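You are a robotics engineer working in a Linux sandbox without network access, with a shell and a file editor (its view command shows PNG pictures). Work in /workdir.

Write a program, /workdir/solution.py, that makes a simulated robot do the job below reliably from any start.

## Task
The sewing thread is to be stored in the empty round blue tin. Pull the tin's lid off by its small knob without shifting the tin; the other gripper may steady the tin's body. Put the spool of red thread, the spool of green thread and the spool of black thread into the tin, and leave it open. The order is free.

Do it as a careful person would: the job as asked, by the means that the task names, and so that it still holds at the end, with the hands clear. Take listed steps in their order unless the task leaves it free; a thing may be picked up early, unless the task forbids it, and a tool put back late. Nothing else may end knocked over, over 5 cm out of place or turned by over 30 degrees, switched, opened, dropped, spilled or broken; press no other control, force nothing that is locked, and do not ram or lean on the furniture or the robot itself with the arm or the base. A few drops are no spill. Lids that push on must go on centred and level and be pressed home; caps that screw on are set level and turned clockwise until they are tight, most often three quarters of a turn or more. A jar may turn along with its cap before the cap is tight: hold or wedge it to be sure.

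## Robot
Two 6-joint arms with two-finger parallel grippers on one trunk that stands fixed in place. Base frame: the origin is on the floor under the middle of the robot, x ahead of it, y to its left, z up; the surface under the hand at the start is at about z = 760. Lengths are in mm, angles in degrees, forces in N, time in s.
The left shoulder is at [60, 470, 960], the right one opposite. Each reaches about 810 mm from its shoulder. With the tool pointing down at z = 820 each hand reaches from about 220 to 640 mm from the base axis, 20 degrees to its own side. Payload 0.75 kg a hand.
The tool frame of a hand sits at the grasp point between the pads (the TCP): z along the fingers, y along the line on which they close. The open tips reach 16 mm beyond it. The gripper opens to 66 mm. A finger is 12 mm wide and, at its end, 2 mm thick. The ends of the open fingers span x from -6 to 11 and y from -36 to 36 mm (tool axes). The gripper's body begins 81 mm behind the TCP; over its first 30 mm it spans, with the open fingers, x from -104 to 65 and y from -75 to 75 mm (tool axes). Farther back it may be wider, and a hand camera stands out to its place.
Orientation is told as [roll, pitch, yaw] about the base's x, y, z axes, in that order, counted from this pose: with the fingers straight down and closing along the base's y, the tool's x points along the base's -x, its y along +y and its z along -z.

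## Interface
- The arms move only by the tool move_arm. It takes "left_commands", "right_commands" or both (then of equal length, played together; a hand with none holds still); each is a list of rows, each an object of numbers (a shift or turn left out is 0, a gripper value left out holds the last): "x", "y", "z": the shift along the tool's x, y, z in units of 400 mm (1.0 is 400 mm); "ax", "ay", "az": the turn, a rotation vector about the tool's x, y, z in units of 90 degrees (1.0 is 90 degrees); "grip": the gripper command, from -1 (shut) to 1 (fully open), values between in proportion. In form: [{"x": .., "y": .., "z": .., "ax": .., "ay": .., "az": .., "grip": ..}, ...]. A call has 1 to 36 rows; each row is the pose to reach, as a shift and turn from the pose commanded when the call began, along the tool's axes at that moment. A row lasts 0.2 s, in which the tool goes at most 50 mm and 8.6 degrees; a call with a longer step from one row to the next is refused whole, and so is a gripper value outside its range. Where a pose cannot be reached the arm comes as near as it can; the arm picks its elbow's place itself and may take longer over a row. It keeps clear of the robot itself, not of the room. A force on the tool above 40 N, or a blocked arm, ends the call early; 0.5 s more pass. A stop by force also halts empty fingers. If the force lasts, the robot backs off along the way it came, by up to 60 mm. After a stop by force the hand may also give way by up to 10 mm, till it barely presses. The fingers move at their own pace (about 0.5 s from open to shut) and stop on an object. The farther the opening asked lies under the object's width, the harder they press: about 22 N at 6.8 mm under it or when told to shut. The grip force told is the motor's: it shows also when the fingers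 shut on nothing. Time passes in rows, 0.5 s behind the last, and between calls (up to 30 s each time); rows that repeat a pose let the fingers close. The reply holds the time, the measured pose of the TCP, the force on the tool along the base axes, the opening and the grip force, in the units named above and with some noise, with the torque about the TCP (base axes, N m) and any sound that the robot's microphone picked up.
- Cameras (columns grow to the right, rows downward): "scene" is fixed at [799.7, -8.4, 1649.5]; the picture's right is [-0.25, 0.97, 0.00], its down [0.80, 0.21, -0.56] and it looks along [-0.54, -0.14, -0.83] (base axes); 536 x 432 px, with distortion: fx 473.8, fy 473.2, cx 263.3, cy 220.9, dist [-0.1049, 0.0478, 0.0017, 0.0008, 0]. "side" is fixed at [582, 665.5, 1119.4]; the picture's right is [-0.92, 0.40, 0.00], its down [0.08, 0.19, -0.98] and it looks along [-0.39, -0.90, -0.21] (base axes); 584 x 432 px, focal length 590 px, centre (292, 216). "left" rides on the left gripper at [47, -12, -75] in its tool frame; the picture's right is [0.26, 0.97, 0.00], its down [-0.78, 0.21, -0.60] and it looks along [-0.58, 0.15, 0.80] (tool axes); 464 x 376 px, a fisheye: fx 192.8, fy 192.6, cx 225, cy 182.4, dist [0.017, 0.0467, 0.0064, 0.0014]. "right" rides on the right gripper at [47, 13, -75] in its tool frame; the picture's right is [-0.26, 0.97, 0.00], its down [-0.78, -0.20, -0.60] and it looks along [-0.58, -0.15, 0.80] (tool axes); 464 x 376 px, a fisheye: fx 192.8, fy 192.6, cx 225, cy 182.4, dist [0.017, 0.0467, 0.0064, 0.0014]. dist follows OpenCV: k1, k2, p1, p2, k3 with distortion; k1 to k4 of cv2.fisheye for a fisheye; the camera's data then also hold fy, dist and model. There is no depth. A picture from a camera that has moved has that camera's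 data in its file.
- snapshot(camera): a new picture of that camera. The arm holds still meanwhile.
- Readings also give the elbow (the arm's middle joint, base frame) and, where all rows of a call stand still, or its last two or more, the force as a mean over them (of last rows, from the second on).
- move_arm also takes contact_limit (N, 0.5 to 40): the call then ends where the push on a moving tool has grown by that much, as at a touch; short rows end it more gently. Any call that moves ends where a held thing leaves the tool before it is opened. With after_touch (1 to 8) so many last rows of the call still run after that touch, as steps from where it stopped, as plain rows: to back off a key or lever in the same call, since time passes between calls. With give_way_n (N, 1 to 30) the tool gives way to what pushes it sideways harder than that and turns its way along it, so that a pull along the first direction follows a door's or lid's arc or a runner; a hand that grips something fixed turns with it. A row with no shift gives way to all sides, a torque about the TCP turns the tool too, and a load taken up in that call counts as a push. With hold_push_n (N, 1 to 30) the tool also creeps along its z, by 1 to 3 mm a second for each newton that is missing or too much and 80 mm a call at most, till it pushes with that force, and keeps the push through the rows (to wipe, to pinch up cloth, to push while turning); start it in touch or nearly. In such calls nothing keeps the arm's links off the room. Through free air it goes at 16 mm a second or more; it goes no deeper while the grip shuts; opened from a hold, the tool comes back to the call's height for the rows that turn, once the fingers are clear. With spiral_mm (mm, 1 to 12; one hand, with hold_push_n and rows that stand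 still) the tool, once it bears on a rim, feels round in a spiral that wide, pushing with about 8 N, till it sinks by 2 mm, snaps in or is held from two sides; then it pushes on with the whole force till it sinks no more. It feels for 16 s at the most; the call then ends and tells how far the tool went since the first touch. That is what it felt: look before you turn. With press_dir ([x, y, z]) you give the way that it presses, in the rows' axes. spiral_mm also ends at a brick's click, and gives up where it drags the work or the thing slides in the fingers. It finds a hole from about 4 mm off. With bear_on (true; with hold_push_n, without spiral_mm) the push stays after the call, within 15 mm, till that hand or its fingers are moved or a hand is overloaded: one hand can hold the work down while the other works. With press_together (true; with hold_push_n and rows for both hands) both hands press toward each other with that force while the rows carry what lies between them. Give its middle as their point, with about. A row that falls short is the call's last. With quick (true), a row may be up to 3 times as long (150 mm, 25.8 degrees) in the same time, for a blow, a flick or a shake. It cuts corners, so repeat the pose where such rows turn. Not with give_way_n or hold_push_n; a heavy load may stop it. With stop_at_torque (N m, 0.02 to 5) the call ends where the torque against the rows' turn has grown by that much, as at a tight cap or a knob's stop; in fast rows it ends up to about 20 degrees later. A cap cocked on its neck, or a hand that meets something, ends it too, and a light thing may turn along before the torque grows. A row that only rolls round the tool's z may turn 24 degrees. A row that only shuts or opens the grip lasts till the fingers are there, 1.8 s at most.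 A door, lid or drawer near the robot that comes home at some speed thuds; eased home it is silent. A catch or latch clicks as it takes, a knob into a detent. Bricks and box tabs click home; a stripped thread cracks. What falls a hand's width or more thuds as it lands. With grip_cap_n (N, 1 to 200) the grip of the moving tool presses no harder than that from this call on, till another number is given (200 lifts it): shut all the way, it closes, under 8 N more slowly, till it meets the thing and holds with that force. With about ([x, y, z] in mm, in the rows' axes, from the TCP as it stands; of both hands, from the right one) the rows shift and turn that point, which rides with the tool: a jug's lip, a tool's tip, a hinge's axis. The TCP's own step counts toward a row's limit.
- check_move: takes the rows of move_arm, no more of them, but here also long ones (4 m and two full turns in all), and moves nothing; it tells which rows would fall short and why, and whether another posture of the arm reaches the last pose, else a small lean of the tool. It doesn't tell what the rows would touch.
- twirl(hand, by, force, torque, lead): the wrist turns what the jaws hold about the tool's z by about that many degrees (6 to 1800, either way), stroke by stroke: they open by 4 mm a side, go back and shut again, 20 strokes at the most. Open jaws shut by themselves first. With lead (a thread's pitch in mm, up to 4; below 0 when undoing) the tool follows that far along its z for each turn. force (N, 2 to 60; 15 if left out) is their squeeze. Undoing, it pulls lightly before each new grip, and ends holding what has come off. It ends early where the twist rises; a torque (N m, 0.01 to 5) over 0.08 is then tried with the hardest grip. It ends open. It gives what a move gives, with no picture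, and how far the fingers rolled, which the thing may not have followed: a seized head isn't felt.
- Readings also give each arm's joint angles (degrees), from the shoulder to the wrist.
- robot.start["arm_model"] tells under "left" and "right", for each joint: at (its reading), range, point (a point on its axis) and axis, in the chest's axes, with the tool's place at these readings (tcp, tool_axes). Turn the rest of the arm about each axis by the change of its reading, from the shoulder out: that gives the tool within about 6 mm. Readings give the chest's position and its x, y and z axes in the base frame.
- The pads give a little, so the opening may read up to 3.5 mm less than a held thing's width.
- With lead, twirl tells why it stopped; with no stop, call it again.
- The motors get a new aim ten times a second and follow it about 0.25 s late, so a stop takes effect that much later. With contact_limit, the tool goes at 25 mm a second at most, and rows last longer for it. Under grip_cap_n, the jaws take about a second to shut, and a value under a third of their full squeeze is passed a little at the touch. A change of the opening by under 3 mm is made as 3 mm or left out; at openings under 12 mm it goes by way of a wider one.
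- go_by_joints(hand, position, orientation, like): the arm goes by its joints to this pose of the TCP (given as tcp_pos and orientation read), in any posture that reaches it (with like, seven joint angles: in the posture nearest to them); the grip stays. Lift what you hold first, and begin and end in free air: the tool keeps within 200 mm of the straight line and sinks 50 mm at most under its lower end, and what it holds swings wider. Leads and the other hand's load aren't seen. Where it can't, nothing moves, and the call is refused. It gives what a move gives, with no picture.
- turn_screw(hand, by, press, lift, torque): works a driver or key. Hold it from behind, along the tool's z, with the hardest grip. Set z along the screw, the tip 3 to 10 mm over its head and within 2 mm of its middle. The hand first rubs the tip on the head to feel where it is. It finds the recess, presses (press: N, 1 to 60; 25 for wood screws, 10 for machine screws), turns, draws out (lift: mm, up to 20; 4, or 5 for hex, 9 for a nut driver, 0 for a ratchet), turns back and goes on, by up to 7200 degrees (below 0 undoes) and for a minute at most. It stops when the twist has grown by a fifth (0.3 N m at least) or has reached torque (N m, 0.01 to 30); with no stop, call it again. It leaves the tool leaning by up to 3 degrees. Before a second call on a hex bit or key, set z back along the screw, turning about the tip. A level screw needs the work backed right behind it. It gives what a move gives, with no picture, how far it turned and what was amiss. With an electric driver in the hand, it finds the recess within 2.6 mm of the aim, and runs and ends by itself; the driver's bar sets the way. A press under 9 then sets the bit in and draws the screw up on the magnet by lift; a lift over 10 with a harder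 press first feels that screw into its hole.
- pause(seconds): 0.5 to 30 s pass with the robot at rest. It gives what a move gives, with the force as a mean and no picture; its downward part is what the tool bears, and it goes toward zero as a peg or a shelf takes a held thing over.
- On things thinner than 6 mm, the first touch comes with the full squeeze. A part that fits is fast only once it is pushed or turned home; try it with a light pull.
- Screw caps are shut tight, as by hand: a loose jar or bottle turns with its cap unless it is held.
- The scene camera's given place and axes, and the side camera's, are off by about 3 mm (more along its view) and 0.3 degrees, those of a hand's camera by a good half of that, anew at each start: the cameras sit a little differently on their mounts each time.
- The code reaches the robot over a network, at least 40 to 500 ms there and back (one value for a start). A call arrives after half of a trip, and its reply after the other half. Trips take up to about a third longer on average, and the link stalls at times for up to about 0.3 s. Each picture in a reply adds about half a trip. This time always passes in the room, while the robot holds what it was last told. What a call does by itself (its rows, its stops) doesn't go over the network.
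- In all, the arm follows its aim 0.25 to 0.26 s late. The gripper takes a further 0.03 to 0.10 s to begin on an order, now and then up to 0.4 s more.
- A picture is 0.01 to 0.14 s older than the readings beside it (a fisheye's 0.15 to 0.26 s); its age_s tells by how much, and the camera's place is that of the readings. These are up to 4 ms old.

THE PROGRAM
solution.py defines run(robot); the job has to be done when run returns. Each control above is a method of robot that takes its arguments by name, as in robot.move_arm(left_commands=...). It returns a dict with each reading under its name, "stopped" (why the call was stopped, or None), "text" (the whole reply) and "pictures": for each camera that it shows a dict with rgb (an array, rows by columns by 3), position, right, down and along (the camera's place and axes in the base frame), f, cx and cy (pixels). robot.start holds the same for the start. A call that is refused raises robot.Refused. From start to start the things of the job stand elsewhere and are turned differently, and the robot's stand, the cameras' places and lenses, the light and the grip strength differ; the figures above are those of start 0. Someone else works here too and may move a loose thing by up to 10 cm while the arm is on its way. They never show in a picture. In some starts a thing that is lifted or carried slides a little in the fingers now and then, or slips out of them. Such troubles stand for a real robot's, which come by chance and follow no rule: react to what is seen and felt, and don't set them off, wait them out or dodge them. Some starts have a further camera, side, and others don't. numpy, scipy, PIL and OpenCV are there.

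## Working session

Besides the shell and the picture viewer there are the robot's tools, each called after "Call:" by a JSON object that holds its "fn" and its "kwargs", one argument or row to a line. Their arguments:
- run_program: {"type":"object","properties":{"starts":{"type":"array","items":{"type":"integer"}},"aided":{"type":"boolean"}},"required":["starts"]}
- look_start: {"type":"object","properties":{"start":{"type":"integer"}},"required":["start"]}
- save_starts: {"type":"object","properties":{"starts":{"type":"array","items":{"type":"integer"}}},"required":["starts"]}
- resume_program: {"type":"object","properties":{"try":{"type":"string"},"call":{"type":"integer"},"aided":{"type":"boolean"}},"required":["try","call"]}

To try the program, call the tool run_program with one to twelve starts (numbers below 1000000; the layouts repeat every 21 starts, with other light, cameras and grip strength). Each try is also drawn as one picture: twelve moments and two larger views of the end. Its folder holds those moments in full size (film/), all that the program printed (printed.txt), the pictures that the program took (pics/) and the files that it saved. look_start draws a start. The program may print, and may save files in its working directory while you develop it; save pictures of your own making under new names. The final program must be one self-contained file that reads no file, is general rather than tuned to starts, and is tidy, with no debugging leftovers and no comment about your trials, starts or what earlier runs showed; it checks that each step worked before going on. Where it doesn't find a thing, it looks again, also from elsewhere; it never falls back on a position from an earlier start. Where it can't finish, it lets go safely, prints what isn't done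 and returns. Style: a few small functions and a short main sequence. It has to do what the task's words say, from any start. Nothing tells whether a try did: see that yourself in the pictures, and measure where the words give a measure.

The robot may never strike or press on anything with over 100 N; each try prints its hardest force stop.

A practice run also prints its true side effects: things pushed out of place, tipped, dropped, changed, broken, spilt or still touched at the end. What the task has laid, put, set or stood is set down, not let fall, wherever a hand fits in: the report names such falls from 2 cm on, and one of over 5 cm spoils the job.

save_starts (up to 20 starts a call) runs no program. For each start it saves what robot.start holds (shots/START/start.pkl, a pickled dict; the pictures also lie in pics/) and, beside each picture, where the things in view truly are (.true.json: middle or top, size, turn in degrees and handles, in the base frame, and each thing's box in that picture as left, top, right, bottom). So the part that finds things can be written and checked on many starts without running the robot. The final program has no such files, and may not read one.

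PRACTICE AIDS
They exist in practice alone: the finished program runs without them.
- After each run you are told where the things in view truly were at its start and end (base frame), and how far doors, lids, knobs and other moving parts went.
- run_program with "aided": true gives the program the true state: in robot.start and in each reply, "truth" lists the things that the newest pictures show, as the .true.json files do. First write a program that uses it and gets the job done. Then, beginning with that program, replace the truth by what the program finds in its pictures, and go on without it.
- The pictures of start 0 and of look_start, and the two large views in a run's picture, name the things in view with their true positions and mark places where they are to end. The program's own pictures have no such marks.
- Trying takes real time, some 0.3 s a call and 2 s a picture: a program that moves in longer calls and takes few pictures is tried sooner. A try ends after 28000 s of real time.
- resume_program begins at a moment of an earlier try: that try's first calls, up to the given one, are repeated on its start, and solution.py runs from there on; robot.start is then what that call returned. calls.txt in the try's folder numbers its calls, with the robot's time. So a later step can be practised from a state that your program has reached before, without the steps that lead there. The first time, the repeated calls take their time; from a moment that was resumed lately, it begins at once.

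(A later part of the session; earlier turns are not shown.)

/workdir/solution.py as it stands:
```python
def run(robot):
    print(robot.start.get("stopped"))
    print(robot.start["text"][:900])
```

Call:
{"fn": "resume_program", "kwargs": {
  "try": "019_start1002",
  "call": 231
}}

```text
start 1002: the program ran to its end; ended at 334 s after 0 calls; force stops 1, the hardest at 40 N; side effects: none; picture: runs/024_start1002/film.png
truly, at the start (base frame, mm): trimmings tin middle [450.0, -100.0, 802.0], turned 90.0 degrees; thread spool middle [488.0, 78.0, 781.0], turned 152.0 degrees; thread spool middle [402.0, -324.0, 781.0], turned -174.0 degrees; thread spool middle [464.0, -376.0, 781.0], turned -143.0 degrees; lid middle [450.0, -100.0, 848.0], turned 90.0 degrees
truly, at the end (base frame, mm): trimmings tin middle [450.0, -100.0, 802.0], turned 90.0 degrees; thread spool middle [438.0, -93.0, 785.0], turned 139.0 degrees; thread spool middle [440.0, -133.0, 785.0], turned -126.0 degrees; thread spool middle [490.0, -70.0, 785.0], turned -180.0 degrees; lid middle [415.0, -584.0, 777.0], turned 90.0 degrees; pipe cleaner middle [703.0, -222.0, 763.0]; pipe cleaner middle [732.0, -223.0, 763.0]; bead bowl middle [650.0, -500.0, 783.0], turned 90.0 degrees; coiling dowel middle [785.0, -270.0, 765.0], turned 94.0 degrees; yarn ball middle [729.0, 179.0, 806.0], turned 110.0 degrees; lid middle [765.0, -470.0, 844.0], turned 90.0 degrees; ornament stand middle [672.0, -680.0, 864.0], turned 90.0 degrees; yarn end middle [787.0, 152.0, 776.0]; bead jar middle [765.0, -470.0, 804.0], turned 90.0 degrees
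truly, parts that move: outlet switch turns from -12 (shut) to 12 (open) degrees: 12 at the start, 12 to 12 on the way, 12 at the end
None
time: 333.5
left_tcp_pos: [432.2, -99.2, 842.2]
left_orientation: [6.0, -28.4, -58.2]
left_ft_force: [11.2, -21.1, -5.2]
left_wrist_torque: [0.23, 0.17, 0.0]
left_finger_gap: 40.6
left_finger_force: 0.1
left_joint angles: [58.6, 59.4, 0.0, 39.2, -7.7, 53.3, 5.0]
left_elbow: [209.9, 223.9, 1061.0]
right_tcp_pos: [390.7, -487.1, 1038.1]
right_orientation: [-2.8, -0.2, 0.2]
right_ft_force: [-0.1, -0.1, -0.6]
right_wrist_torque: [0.05, -0.32, -0.01]
right_finger_gap: 65.9
right_finger_force: 0.1
right_joint angles: [-1.3, -5.4, 0.0, 100.5, -2.8, 84.7, -1.3]
right_elbow: [91.2, -470.8, 1264.3]
left joints allow a turn about the tool's z of: [180.0, -170.0]
chest position: [0.0, -0.1, 960.1]
chest axes: [[1.0, 0.0, 0.0], [0.0, 1.0, 0.0], [0.0, 0.0, 1.0]]
stops so far: 1, the hardest at 40 N
```

Call:
{"fn": "resume_program", "kwargs": {
  "try": "019_start1004",
  "call": 62
}}

```text
start 1004: the program ran to its end; ended at 91 s after 0 calls; force stops 0; side effects: tin/cap is still touched; picture: runs/025_start1004/film.png
truly, at the start (base frame, mm): trimmings tin middle [450.0, -100.0, 802.0], turned 90.0 degrees; thread spool middle [325.0, 45.0, 781.0], turned 130.0 degrees; thread spool middle [357.0, -314.0, 781.0], turned -44.0 degrees; thread spool middle [468.0, -249.0, 781.0], turned 177.0 degrees; lid middle [450.0, -100.0, 848.0], turned 90.0 degrees
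truly, at the end (base frame, mm): trimmings tin middle [449.0, -99.0, 802.0], turned 90.0 degrees; thread spool middle [325.0, 45.0, 781.0], turned 130.0 degrees; thread spool middle [357.0, -314.0, 781.0], turned -44.0 degrees; thread spool middle [468.0, -249.0, 781.0], turned 177.0 degrees; lid middle [450.0, -502.0, 781.0], turned 90.0 degrees; bead bowl middle [650.0, -500.0, 783.0], turned 90.0 degrees; ornament stand middle [672.0, -680.0, 864.0], turned 90.0 degrees; glue gun plug middle [430.0, 612.0, 774.0], turned 90.0 degrees; outlet switch middle [350.0, 612.0, 765.0], turned to 12.0 degrees (shut -12.0, open 12.0); bead jar middle [765.0, -470.0, 804.0], turned 90.0 degrees; lid middle [765.0, -470.0, 844.0], turned 90.0 degrees; pipe cleaner middle [703.0, -222.0, 763.0]; pipe cleaner middle [732.0, -223.0, 763.0]; coiling dowel middle [785.0, -270.0, 765.0], turned 94.0 degrees; gift box lid middle [820.0, -680.0, 769.0], turned 93.0 degrees; pom-pom tray middle [890.0, -495.0, 771.0], turned 90.0 degrees
truly, parts that move: outlet switch turns from -12 (shut) to 12 (open) degrees: 12 at the start, 12 to 12 on the way, 12 at the end
None
time: 91.2
left_tcp_pos: [392.3, 472.0, 1024.6]
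left_orientation: [1.8, 1.2, -0.3]
left_ft_force: [0.9, 0.2, 0.1]
left_mean force: [0.61, 0.05, -0.31]
left_wrist_torque: [-0.03, 0.0, 0.03]
left_finger_gap: 66.0
left_finger_force: 0.0
left_joint angles: [0.7, -3.9, 0.0, 101.4, -1.8, 83.8, 0.5]
left_elbow: [99.0, 470.1, 1262.9]
right_tcp_pos: [452.4, -500.3, 806.5]
right_orientation: [-0.2, -1.1, 44.0]
right_ft_force: [0.6, 1.4, -0.8]
right_mean force: [0.08, 0.75, -0.58]
right_wrist_torque: [-0.07, -0.07, 0.02]
right_finger_gap: 20.2
right_finger_force: 25.0
right_joint angles: [-4.8, 23.1, 0.0, 110.3, 1.0, 45.7, -49.5]
right_elbow: [232.0, -484.1, 1212.1]
right joints allow a turn about the tool's z of: [220.0, -120.0]
chest position: [0.1, -0.1, 959.9]
chest axes: [[1.0, 0.0, 0.0], [0.0, 1.0, 0.0], [0.0, 0.0, 1.0]]
```

```bash
cd /workdir; python3 dev/build_final.py; cmp solution.py dev/final_019.py && echo same
```

```text
941 lines; longest 135 False
same
```

Call:
{"fn": "run_program", "kwargs": {
  "starts": [1012,1013,1014,1015,1016,1017,1018,1019,1020,2003,2024,2026]
}}

```text
start 1012: the program ran to its end; ended at 286 s after 225 calls; force stops 1, the hardest at 40 N; side effects: none; picture: runs/026_start1012/film.png
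truly, at the start (base frame, mm): trimmings tin middle [450.0, -100.0, 802.0], turned 90.0 degrees; thread spool middle [407.0, 31.0, 781.0], turned -67.0 degrees; thread spool middle [448.0, -316.0, 781.0], turned 156.0 degrees; thread spool middle [520.0, -359.0, 781.0], turned -178.0 degrees; lid middle [450.0, -100.0, 848.0], turned 90.0 degrees
truly, at the end (base frame, mm): trimmings tin middle [450.0, -99.0, 802.0], turned 90.0 degrees; thread spool middle [502.0, -101.0, 785.0], turned -24.0 degrees; thread spool middle [427.0, -130.0, 785.0], turned 179.0 degrees; thread spool middle [451.0, -53.0, 785.0], turned -102.0 degrees; lid middle [449.0, -553.0, 777.0], turned 91.0 degrees; bead bowl middle [650.0, -500.0, 783.0], turned 90.0 degrees; lid middle [765.0, -470.0, 844.0], turned 90.0 degrees; ornament stand middle [673.0, -680.0, 864.0], turned 90.0 degrees
truly, parts that move: outlet switch turns from -12 (shut) to 12 (open) degrees: 12 at the start, 12 to 12 on the way, 12 at the end
The three spools are in the open tin.

start 1013: the program ran to its end; ended at 339 s after 254 calls; force stops 0; side effects: none; picture: runs/026_start1013/film.png
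truly, at the start (base frame, mm): trimmings tin middle [450.0, -100.0, 802.0], turned 90.0 degrees; thread spool middle [304.0, 66.0, 781.0], turned -36.0 degrees; thread spool middle [374.0, -395.0, 781.0], turned 17.0 degrees; thread spool middle [544.0, -257.0, 781.0], turned -18.0 degrees; lid middle [450.0, -100.0, 848.0], turned 90.0 degrees
truly, at the end (base frame, mm): trimmings tin middle [449.0, -100.0, 802.0], turned 90.0 degrees; thread spool middle [479.0, -72.0, 785.0], turned -57.0 degrees; thread spool middle [455.0, -134.0, 785.0], turned -4.0 degrees; thread spool middle [416.0, -106.0, 785.0], turned -42.0 degrees; lid middle [439.0, -589.0, 777.0], turned 91.0 degrees; glue gun plug middle [430.0, 612.0, 774.0], turned 90.0 degrees; outlet switch middle [350.0, 612.0, 765.0], turned to 12.0 degrees (shut -12.0, open 12.0); bead bowl middle [650.0, -500.0, 783.0], turned 90.0 degrees; lid middle [765.0, -470.0, 844.0], turned 90.0 degrees; ornament stand middle [672.0, -680.0, 864.0], turned 90.0 degrees
truly, parts that move: outlet switch turns from -12 (shut) to 12 (open) degrees: 12 at the start, 12 to 12 on the way, 12 at the end
Trouble: the green spool is not where it was
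The three spools are in the open tin.

start 1014: the program ran to its end; ended at 358 s after 227 calls; force stops 0; side effects: none; picture: runs/026_start1014/film.png
truly, at the start (base frame, mm): trimmings tin middle [450.0, -100.0, 802.0], turned 90.0 degrees; thread spool middle [459.0, 93.0, 781.0], turned 179.0 degrees; thread spool middle [309.0, -191.0, 781.0], turned -45.0 degrees; thread spool middle [490.0, -378.0, 781.0], turned 33.0 degrees; lid middle [450.0, -100.0, 848.0], turned 90.0 degrees; bead bowl middle [650.0, -500.0, 783.0], turned 90.0 degrees
truly, at the end (base frame, mm): trimmings tin middle [449.0, -100.0, 802.0], turned 90.0 degrees; thread spool middle [510.0, -111.0, 785.0], turned 108.0 degrees; thread spool middle [423.0, -123.0, 785.0], turned -51.0 degrees; thread spool middle [461.0, -67.0, 785.0], turned 61.0 degrees; lid middle [448.0, -605.0, 777.0], turned 93.0 degrees; bead bowl middle [650.0, -500.0, 783.0], turned 90.0 degrees; lid middle [765.0, -470.0, 844.0], turned 90.0 degrees; ornament stand middle [672.0, -680.0, 864.0], turned 90.0 degrees; bead jar middle [765.0, -470.0, 804.0], turned 90.0 degrees
truly, parts that move: outlet switch turns from -12 (shut) to 12 (open) degrees: 12 at the start, 12 to 12 on the way, 12 at the end
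The three spools are in the open tin.

start 1015: the program ran to its end; ended at 336 s after 254 calls; force stops 0; side effects: none; picture: runs/026_start1015/film.png
truly, at the start (base frame, mm): trimmings tin middle [450.0, -100.0, 802.0], turned 90.0 degrees; thread spool middle [388.0, 81.0, 781.0], turned -179.0 degrees; thread spool middle [369.0, -295.0, 781.0], turned -80.0 degrees; thread spool middle [441.0, -419.0, 781.0], turned 15.0 degrees; lid middle [450.0, -100.0, 848.0], turned 90.0 degrees
truly, at the end (base frame, mm): trimmings tin middle [450.0, -100.0, 802.0], turned 90.0 degrees; thread spool middle [448.0, -51.0, 785.0], turned -160.0 degrees; thread spool middle [423.0, -116.0, 785.0], turned -81.0 degrees; thread spool middle [501.0, -103.0, 785.0], turned 8.0 degrees; glue gun plug middle [430.0, 612.0, 774.0], turned 90.0 degrees; lid middle [439.0, -581.0, 777.0], turned 91.0 degrees; bead bowl middle [650.0, -500.0, 783.0], turned 90.0 degrees; lid middle [765.0, -470.0, 844.0], turned 90.0 degrees; ornament stand middle [672.0, -680.0, 864.0], turned 90.0 degrees; bead jar middle [765.0, -470.0, 804.0], turned 90.0 degrees
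truly, parts that move: outlet switch turns from -12 (shut) to 12 (open) degrees: 12 at the start, 12 to 12 on the way, 12 at the end
The three spools are in the open tin.

start 1016: the program ran to its end; ended at 347 s after 220 calls; force stops 0; side effects: none; picture: runs/026_start1016/film.png
truly, at the start (base frame, mm): trimmings tin middle [550.0, 0.0, 802.0], turned 90.0 degrees; thread spool middle [519.0, 210.0, 781.0], turned 9.0 degrees; thread spool middle [470.0, -192.0, 781.0], turned -5.0 degrees; thread spool middle [516.0, -138.0, 781.0], turned 138.0 degrees; lid middle [550.0, 0.0, 848.0], turned 90.0 degrees
truly, at the end (base frame, mm): trimmings tin middle [551.0, 0.0, 802.0], turned 90.0 degrees; thread spool middle [602.0, 21.0, 785.0], turned 63.0 degrees; thread spool middle [542.0, -9.0, 785.0], turned 6.0 degrees; thread spool middle [547.0, 43.0, 785.0], turned 132.0 degrees; lid middle [533.0, -397.0, 777.0], turned 89.0 degrees; outlet switch middle [450.0, 712.0, 765.0], turned to 12.0 degrees (shut -12.0, open 12.0); glue gun plug middle [530.0, 712.0, 774.0], turned 90.0 degrees; bead bowl middle [750.0, -400.0, 783.0], turned 90.0 degrees
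truly, parts that move: outlet switch turns from -12 (shut) to 12 (open) degrees: 12 at the start, 12 to 12 on the way, 12 at the end
The three spools are in the open tin.

start 1017: the program ran to its end; ended at 330 s after 235 calls; force stops 0; side effects: none; picture: runs/026_start1017/film.png
truly, at the start (base frame, mm): trimmings tin middle [450.0, -100.0, 802.0], turned 90.0 degrees; thread spool middle [439.0, 82.0, 781.0], turned -34.0 degrees; thread spool middle [345.0, -382.0, 781.0], turned -139.0 degrees; thread spool middle [534.0, -351.0, 781.0], turned 150.0 degrees; lid middle [450.0, -100.0, 848.0], turned 90.0 degrees
truly, at the end (base frame, mm): trimmings tin middle [450.0, -102.0, 802.0], turned 90.0 degrees; thread spool middle [504.0, -131.0, 785.0], turned -79.0 degrees; thread spool middle [483.0, -57.0, 785.0], turned -98.0 degrees; thread spool middle [428.0, -121.0, 785.0], turned 180.0 degrees; lid middle [468.0, -558.0, 777.0], turned 90.0 degrees; bead bowl middle [650.0, -500.0, 783.0], turned 90.0 degrees; lid middle [765.0, -470.0, 844.0], turned 90.0 degrees; ornament stand middle [672.0, -680.0, 864.0], turned 90.0 degrees; bead jar middle [765.0, -470.0, 804.0], turned 90.0 degrees
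truly, parts that move: outlet switch turns from -12 (shut) to 12 (open) degrees: 12 at the start, 12 to 12 on the way, 12 at the end
The three spools are in the open tin.

start 1018: the program ran to its end; ended at 383 s after 250 calls; force stops 0; side effects: none; picture: runs/026_start1018/film.png
truly, at the start (base frame, mm): trimmings tin middle [500.0, 50.0, 802.0], turned 90.0 degrees; thread spool middle [482.0, 201.0, 781.0], turned -48.0 degrees; thread spool middle [455.0, -155.0, 781.0], turned 22.0 degrees; thread spool middle [509.0, -241.0, 781.0], turned 4.0 degrees; lid middle [500.0, 50.0, 848.0], turned 90.0 degrees
truly, at the end (base frame, mm): trimmings tin middle [500.0, 51.0, 802.0], turned 90.0 degrees; thread spool middle [484.0, 79.0, 785.0], turned -34.0 degrees; thread spool middle [533.0, 46.0, 785.0], turned 67.0 degrees; thread spool middle [491.0, 33.0, 785.0], turned 41.0 degrees; lid middle [490.0, 421.0, 777.0], turned 90.0 degrees; outlet switch middle [400.0, 762.0, 765.0], turned to 12.0 degrees (shut -12.0, open 12.0); glue gun plug middle [480.0, 762.0, 774.0], turned 90.0 degrees; bead bowl middle [700.0, -350.0, 783.0], turned 90.0 degrees; ornament stand middle [722.0, -530.0, 864.0], turned 90.0 degrees
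truly, parts that move: outlet switch turns from -12 (shut) to 12 (open) degrees: 12 at the start, 12 to 12 on the way, 12 at the end
The three spools are in the open tin.

start 1019: the program ran to its end; ended at 331 s after 255 calls; force stops 0; side effects: none; picture: runs/026_start1019/film.png
truly, at the start (base frame, mm): trimmings tin middle [450.0, 0.0, 802.0], turned 90.0 degrees; thread spool middle [349.0, 179.0, 781.0], turned -161.0 degrees; thread spool middle [323.0, -164.0, 781.0], turned -12.0 degrees; thread spool middle [521.0, -134.0, 781.0], turned -27.0 degrees; lid middle [450.0, 0.0, 848.0], turned 90.0 degrees
truly, at the end (base frame, mm): trimmings tin middle [450.0, 0.0, 802.0], turned 90.0 degrees; thread spool middle [500.0, -22.0, 785.0], turned -101.0 degrees; thread spool middle [428.0, -23.0, 785.0], turned -20.0 degrees; thread spool middle [493.0, 51.0, 785.0], turned -73.0 degrees; lid middle [449.0, 374.0, 777.0], turned 89.0 degrees; glue gun plug middle [430.0, 712.0, 774.0], turned 90.0 degrees; outlet switch middle [350.0, 712.0, 765.0], turned to 12.0 degrees (shut -12.0, open 12.0); bead bowl middle [650.0, -400.0, 783.0], turned 90.0 degrees; ornament stand middle [672.0, -580.0, 864.0], turned 90.0 degrees; lid middle [765.0, -370.0, 844.0], turned 90.0 degrees; yarn ball middle [729.0, 279.0, 806.0], turned 110.0 degrees
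truly, parts that move: outlet switch turns from -12 (shut) to 12 (open) degrees: 12 at the start, 12 to 12 on the way, 12 at the end
Trouble: the green spool is not where it was
The three spools are in the open tin.

start 1020: the program ran to its end; ended at 314 s after 244 calls; force stops 0; side effects: none; picture: runs/026_start1020/film.png
truly, at the start (base frame, mm): trimmings tin middle [450.0, -100.0, 802.0], turned 90.0 degrees; thread spool middle [304.0, 151.0, 781.0], turned 106.0 degrees; thread spool middle [463.0, -291.0, 781.0], turned -144.0 degrees; thread spool middle [428.0, -231.0, 781.0], turned -135.0 degrees; lid middle [450.0, -100.0, 848.0], turned 90.0 degrees; bead bowl middle [650.0, -500.0, 783.0], turned 90.0 degrees; pipe cleaner middle [703.0, -222.0, 763.0]; lid middle [765.0, -470.0, 844.0], turned 90.0 degrees
truly, at the end (base frame, mm): trimmings tin middle [450.0, -100.0, 802.0], turned 90.0 degrees; thread spool middle [483.0, -49.0, 785.0], turned 96.0 degrees; thread spool middle [422.0, -127.0, 785.0], turned -85.0 degrees; thread spool middle [502.0, -117.0, 785.0], turned 136.0 degrees; lid middle [411.0, -482.0, 777.0], turned 91.0 degrees; glue gun plug middle [430.0, 612.0, 774.0], turned 90.0 degrees; outlet switch middle [350.0, 612.0, 765.0], turned to 12.0 degrees (shut -12.0, open 12.0); bead bowl middle [650.0, -500.0, 783.0], turned 90.0 degrees; lid middle [765.0, -470.0, 844.0], turned 90.0 degrees; ornament stand middle [672.0, -680.0, 864.0], turned 90.0 degrees; bead jar middle [765.0, -470.0, 804.0], turned 90.0 degrees
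truly, parts that move: outlet switch turns from -12 (shut) to 12 (open) degrees: 12 at the start, 12 to 12 on the way, 12 at the end
The three spools are in the open tin.

start 2003: the program ran to its end; ended at 358 s after 247 calls; force stops 0; side effects: none; picture: runs/026_start2003/film.png
truly, at the start (base frame, mm): trimmings tin middle [550.0, 0.0, 802.0], turned 90.0 degrees; thread spool middle [519.0, 210.0, 781.0], turned 9.0 degrees; thread spool middle [470.0, -192.0, 781.0], turned -5.0 degrees; thread spool middle [516.0, -138.0, 781.0], turned 138.0 degrees; lid middle [550.0, 0.0, 848.0], turned 90.0 degrees
truly, at the end (base frame, mm): trimmings tin middle [550.0, 1.0, 802.0], turned 90.0 degrees; thread spool middle [533.0, 29.0, 785.0], turned -22.0 degrees; thread spool middle [539.0, -18.0, 785.0], turned 4.0 degrees; thread spool middle [596.0, -8.0, 785.0], turned 92.0 degrees; lid middle [543.0, -393.0, 777.0], turned 90.0 degrees; outlet switch middle [450.0, 712.0, 765.0], turned to 12.0 degrees (shut -12.0, open 12.0); glue gun plug middle [530.0, 712.0, 774.0], turned 90.0 degrees; bead bowl middle [750.0, -400.0, 783.0], turned 90.0 degrees
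truly, parts that move: outlet switch turns from -12 (shut) to 12 (open) degrees: 12 at the start, 12 to 12 on the way, 12 at the end
The three spools are in the open tin.

start 2024: the program ran to its end; ended at 299 s after 224 calls; force stops 0; side effects: none; picture: runs/026_start2024/film.png
truly, at the start (base frame, mm): trimmings tin middle [550.0, 0.0, 802.0], turned 90.0 degrees; thread spool middle [519.0, 210.0, 781.0], turned 9.0 degrees; thread spool middle [470.0, -192.0, 781.0], turned -5.0 degrees; thread spool middle [516.0, -138.0, 781.0], turned 138.0 degrees; lid middle [550.0, 0.0, 848.0], turned 90.0 degrees
truly, at the end (base frame, mm): trimmings tin middle [552.0, 0.0, 802.0], turned 90.0 degrees; thread spool middle [553.0, -44.0, 785.0], turned 19.0 degrees; thread spool middle [535.0, -1.0, 785.0], turned 15.0 degrees; thread spool middle [602.0, -21.0, 785.0], turned 85.0 degrees; lid middle [552.0, -401.0, 777.0], turned 90.0 degrees; outlet switch middle [450.0, 712.0, 765.0], turned to 12.0 degrees (shut -12.0, open 12.0); glue gun plug middle [530.0, 712.0, 774.0], turned 90.0 degrees; bead bowl middle [750.0, -400.0, 783.0], turned 90.0 degrees
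truly, parts that move: outlet switch turns from -12 (shut) to 12 (open) degrees: 12 at the start, 12 to 12 on the way, 12 at the end
The three spools are in the open tin.

start 2026: the program ran to its end; ended at 291 s after 228 calls; force stops 0; side effects: none; picture: runs/026_start2026/film.png
truly, at the start (base frame, mm): trimmings tin middle [500.0, 50.0, 802.0], turned 90.0 degrees; thread spool middle [482.0, 201.0, 781.0], turned -48.0 degrees; thread spool middle [455.0, -155.0, 781.0], turned 22.0 degrees; thread spool middle [509.0, -241.0, 781.0], turned 4.0 degrees; lid middle [500.0, 50.0, 848.0], turned 90.0 degrees
truly, at the end (base frame, mm): trimmings tin middle [500.0, 51.0, 802.0], turned 90.0 degrees; thread spool middle [493.0, 84.0, 785.0], turned -50.0 degrees; thread spool middle [487.0, 40.0, 785.0], turned 32.0 degrees; thread spool middle [553.0, 51.0, 785.0], turned 61.0 degrees; lid middle [486.0, 418.0, 777.0], turned 90.0 degrees; outlet switch middle [400.0, 762.0, 765.0], turned to 12.0 degrees (shut -12.0, open 12.0); glue gun plug middle [480.0, 762.0, 774.0], turned 90.0 degrees; bead bowl middle [700.0, -350.0, 783.0], turned 90.0 degrees; ornament stand middle [722.0, -530.0, 864.0], turned 90.0 degrees
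truly, parts that move: outlet switch turns from -12 (shut) to 12 (open) degrees: 12 at the start, 12 to 12 on the way, 12 at the end
The three spools are in the open tin.
```

View /workdir/runs/026_start1012/film.png

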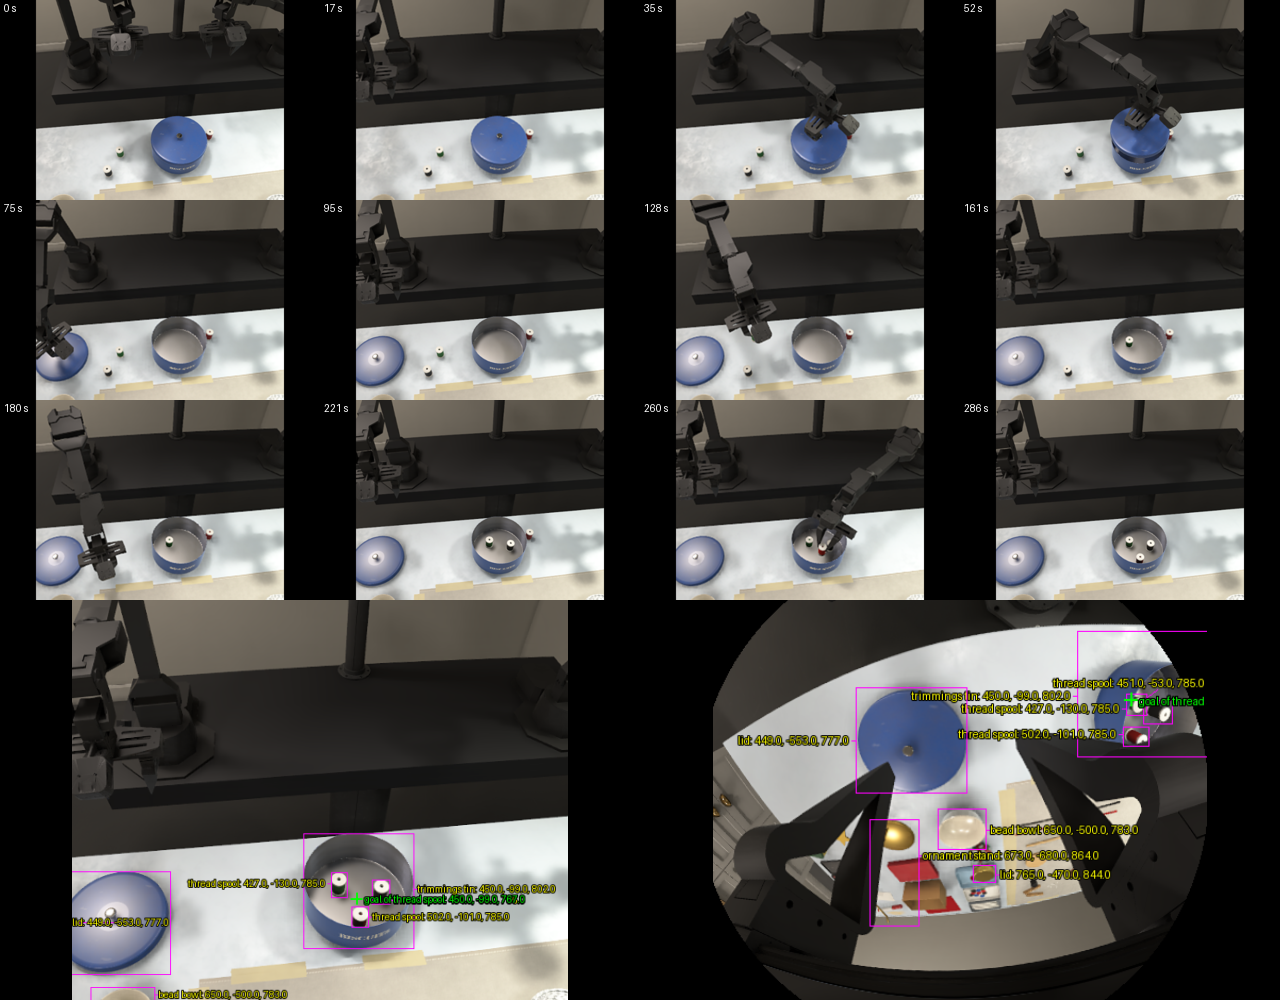

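```bash
cd /workdir; cmp solution.py runs/026_start1012/solution.py && echo "solution.py is the tested file"; grep -n "#" solution.py | cut -c1-170; tail -18 solution.py; grep -c Trouble runs/019_*/printed.txt runs/026_*/printed.txt | grep -v ":0"
```

```text
solution.py is the tested file
11:# Lengths are in mm. A pose of a round thing is (x, y, z, lean x, lean y): a point on its axis,
12:# and the way that axis leans from the vertical, in radians.
22:AHEAD = np.array([450.0, 0.0, TABLE + TIN_HEIGHT])  # the middle of the arms' reach, where the search for the tin begins
25:SLACK = np.array([0.15, 0.85, 0, 0.5, 0.15, 0.15, 0.15])  # degrees that a joint's command turns back before the joint does
26:SLACK_PER_MM = np.array([0, 0.0025, 0, 0, 0, 0, 0])  # the shoulder's friction grows with the reach
27:LEANS = range(0, 49, 3)  # degrees that the fingers may lean from straight down
28:ROOM = 18.0  # clearance round a hand that counts as plenty
67:# ---------------------------------------------------------------- seeing
360:# ---------------------------------------------------------------- moving
559:# ---------------------------------------------------------------- planning
682:# ---------------------------------------------------------------- the job
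727:            if aside < 100:  # this arm now hides other things from the scene camera than when it is parked
822:                if self.spot is not None:  # a lid that has slipped is taken deeper, as deep as the fingers go
        taken = list(self.stored.values()) + [plan.place for plan in plans.values() if plan.arm]
        self.put_in(arm, colour, self.pick(self.use(arm), colour, taken), taken)


def run(robot):
    job = Job(robot)
    for rounds_left in range(12, -1, -1):
        try:
            job.clear_hands()
            job.survey()
            if not rounds_left or job.is_open and not job.loose:
                job.use(None)
                break
            job.store_spool() if job.is_open else job.open_tin()
        except (Trouble, robot.Refused) as trouble:
            print("Trouble:", trouble)
    undone = ["open the tin"] * (not job.is_open) + [f"store the {colour} spool" for colour in COLOURS if colour not in job.stored]
    print("Not done: " + ", ".join(undone) if undone else "The three spools are in the open tin.")
runs/019_start1000/printed.txt:1
runs/019_start1002/printed.txt:2
runs/019_start1004/printed.txt:1
runs/019_start1010/printed.txt:1
runs/019_start1011/printed.txt:1
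runs/026_start1013/printed.txt:1
runs/026_start1019/printed.txt:1
```

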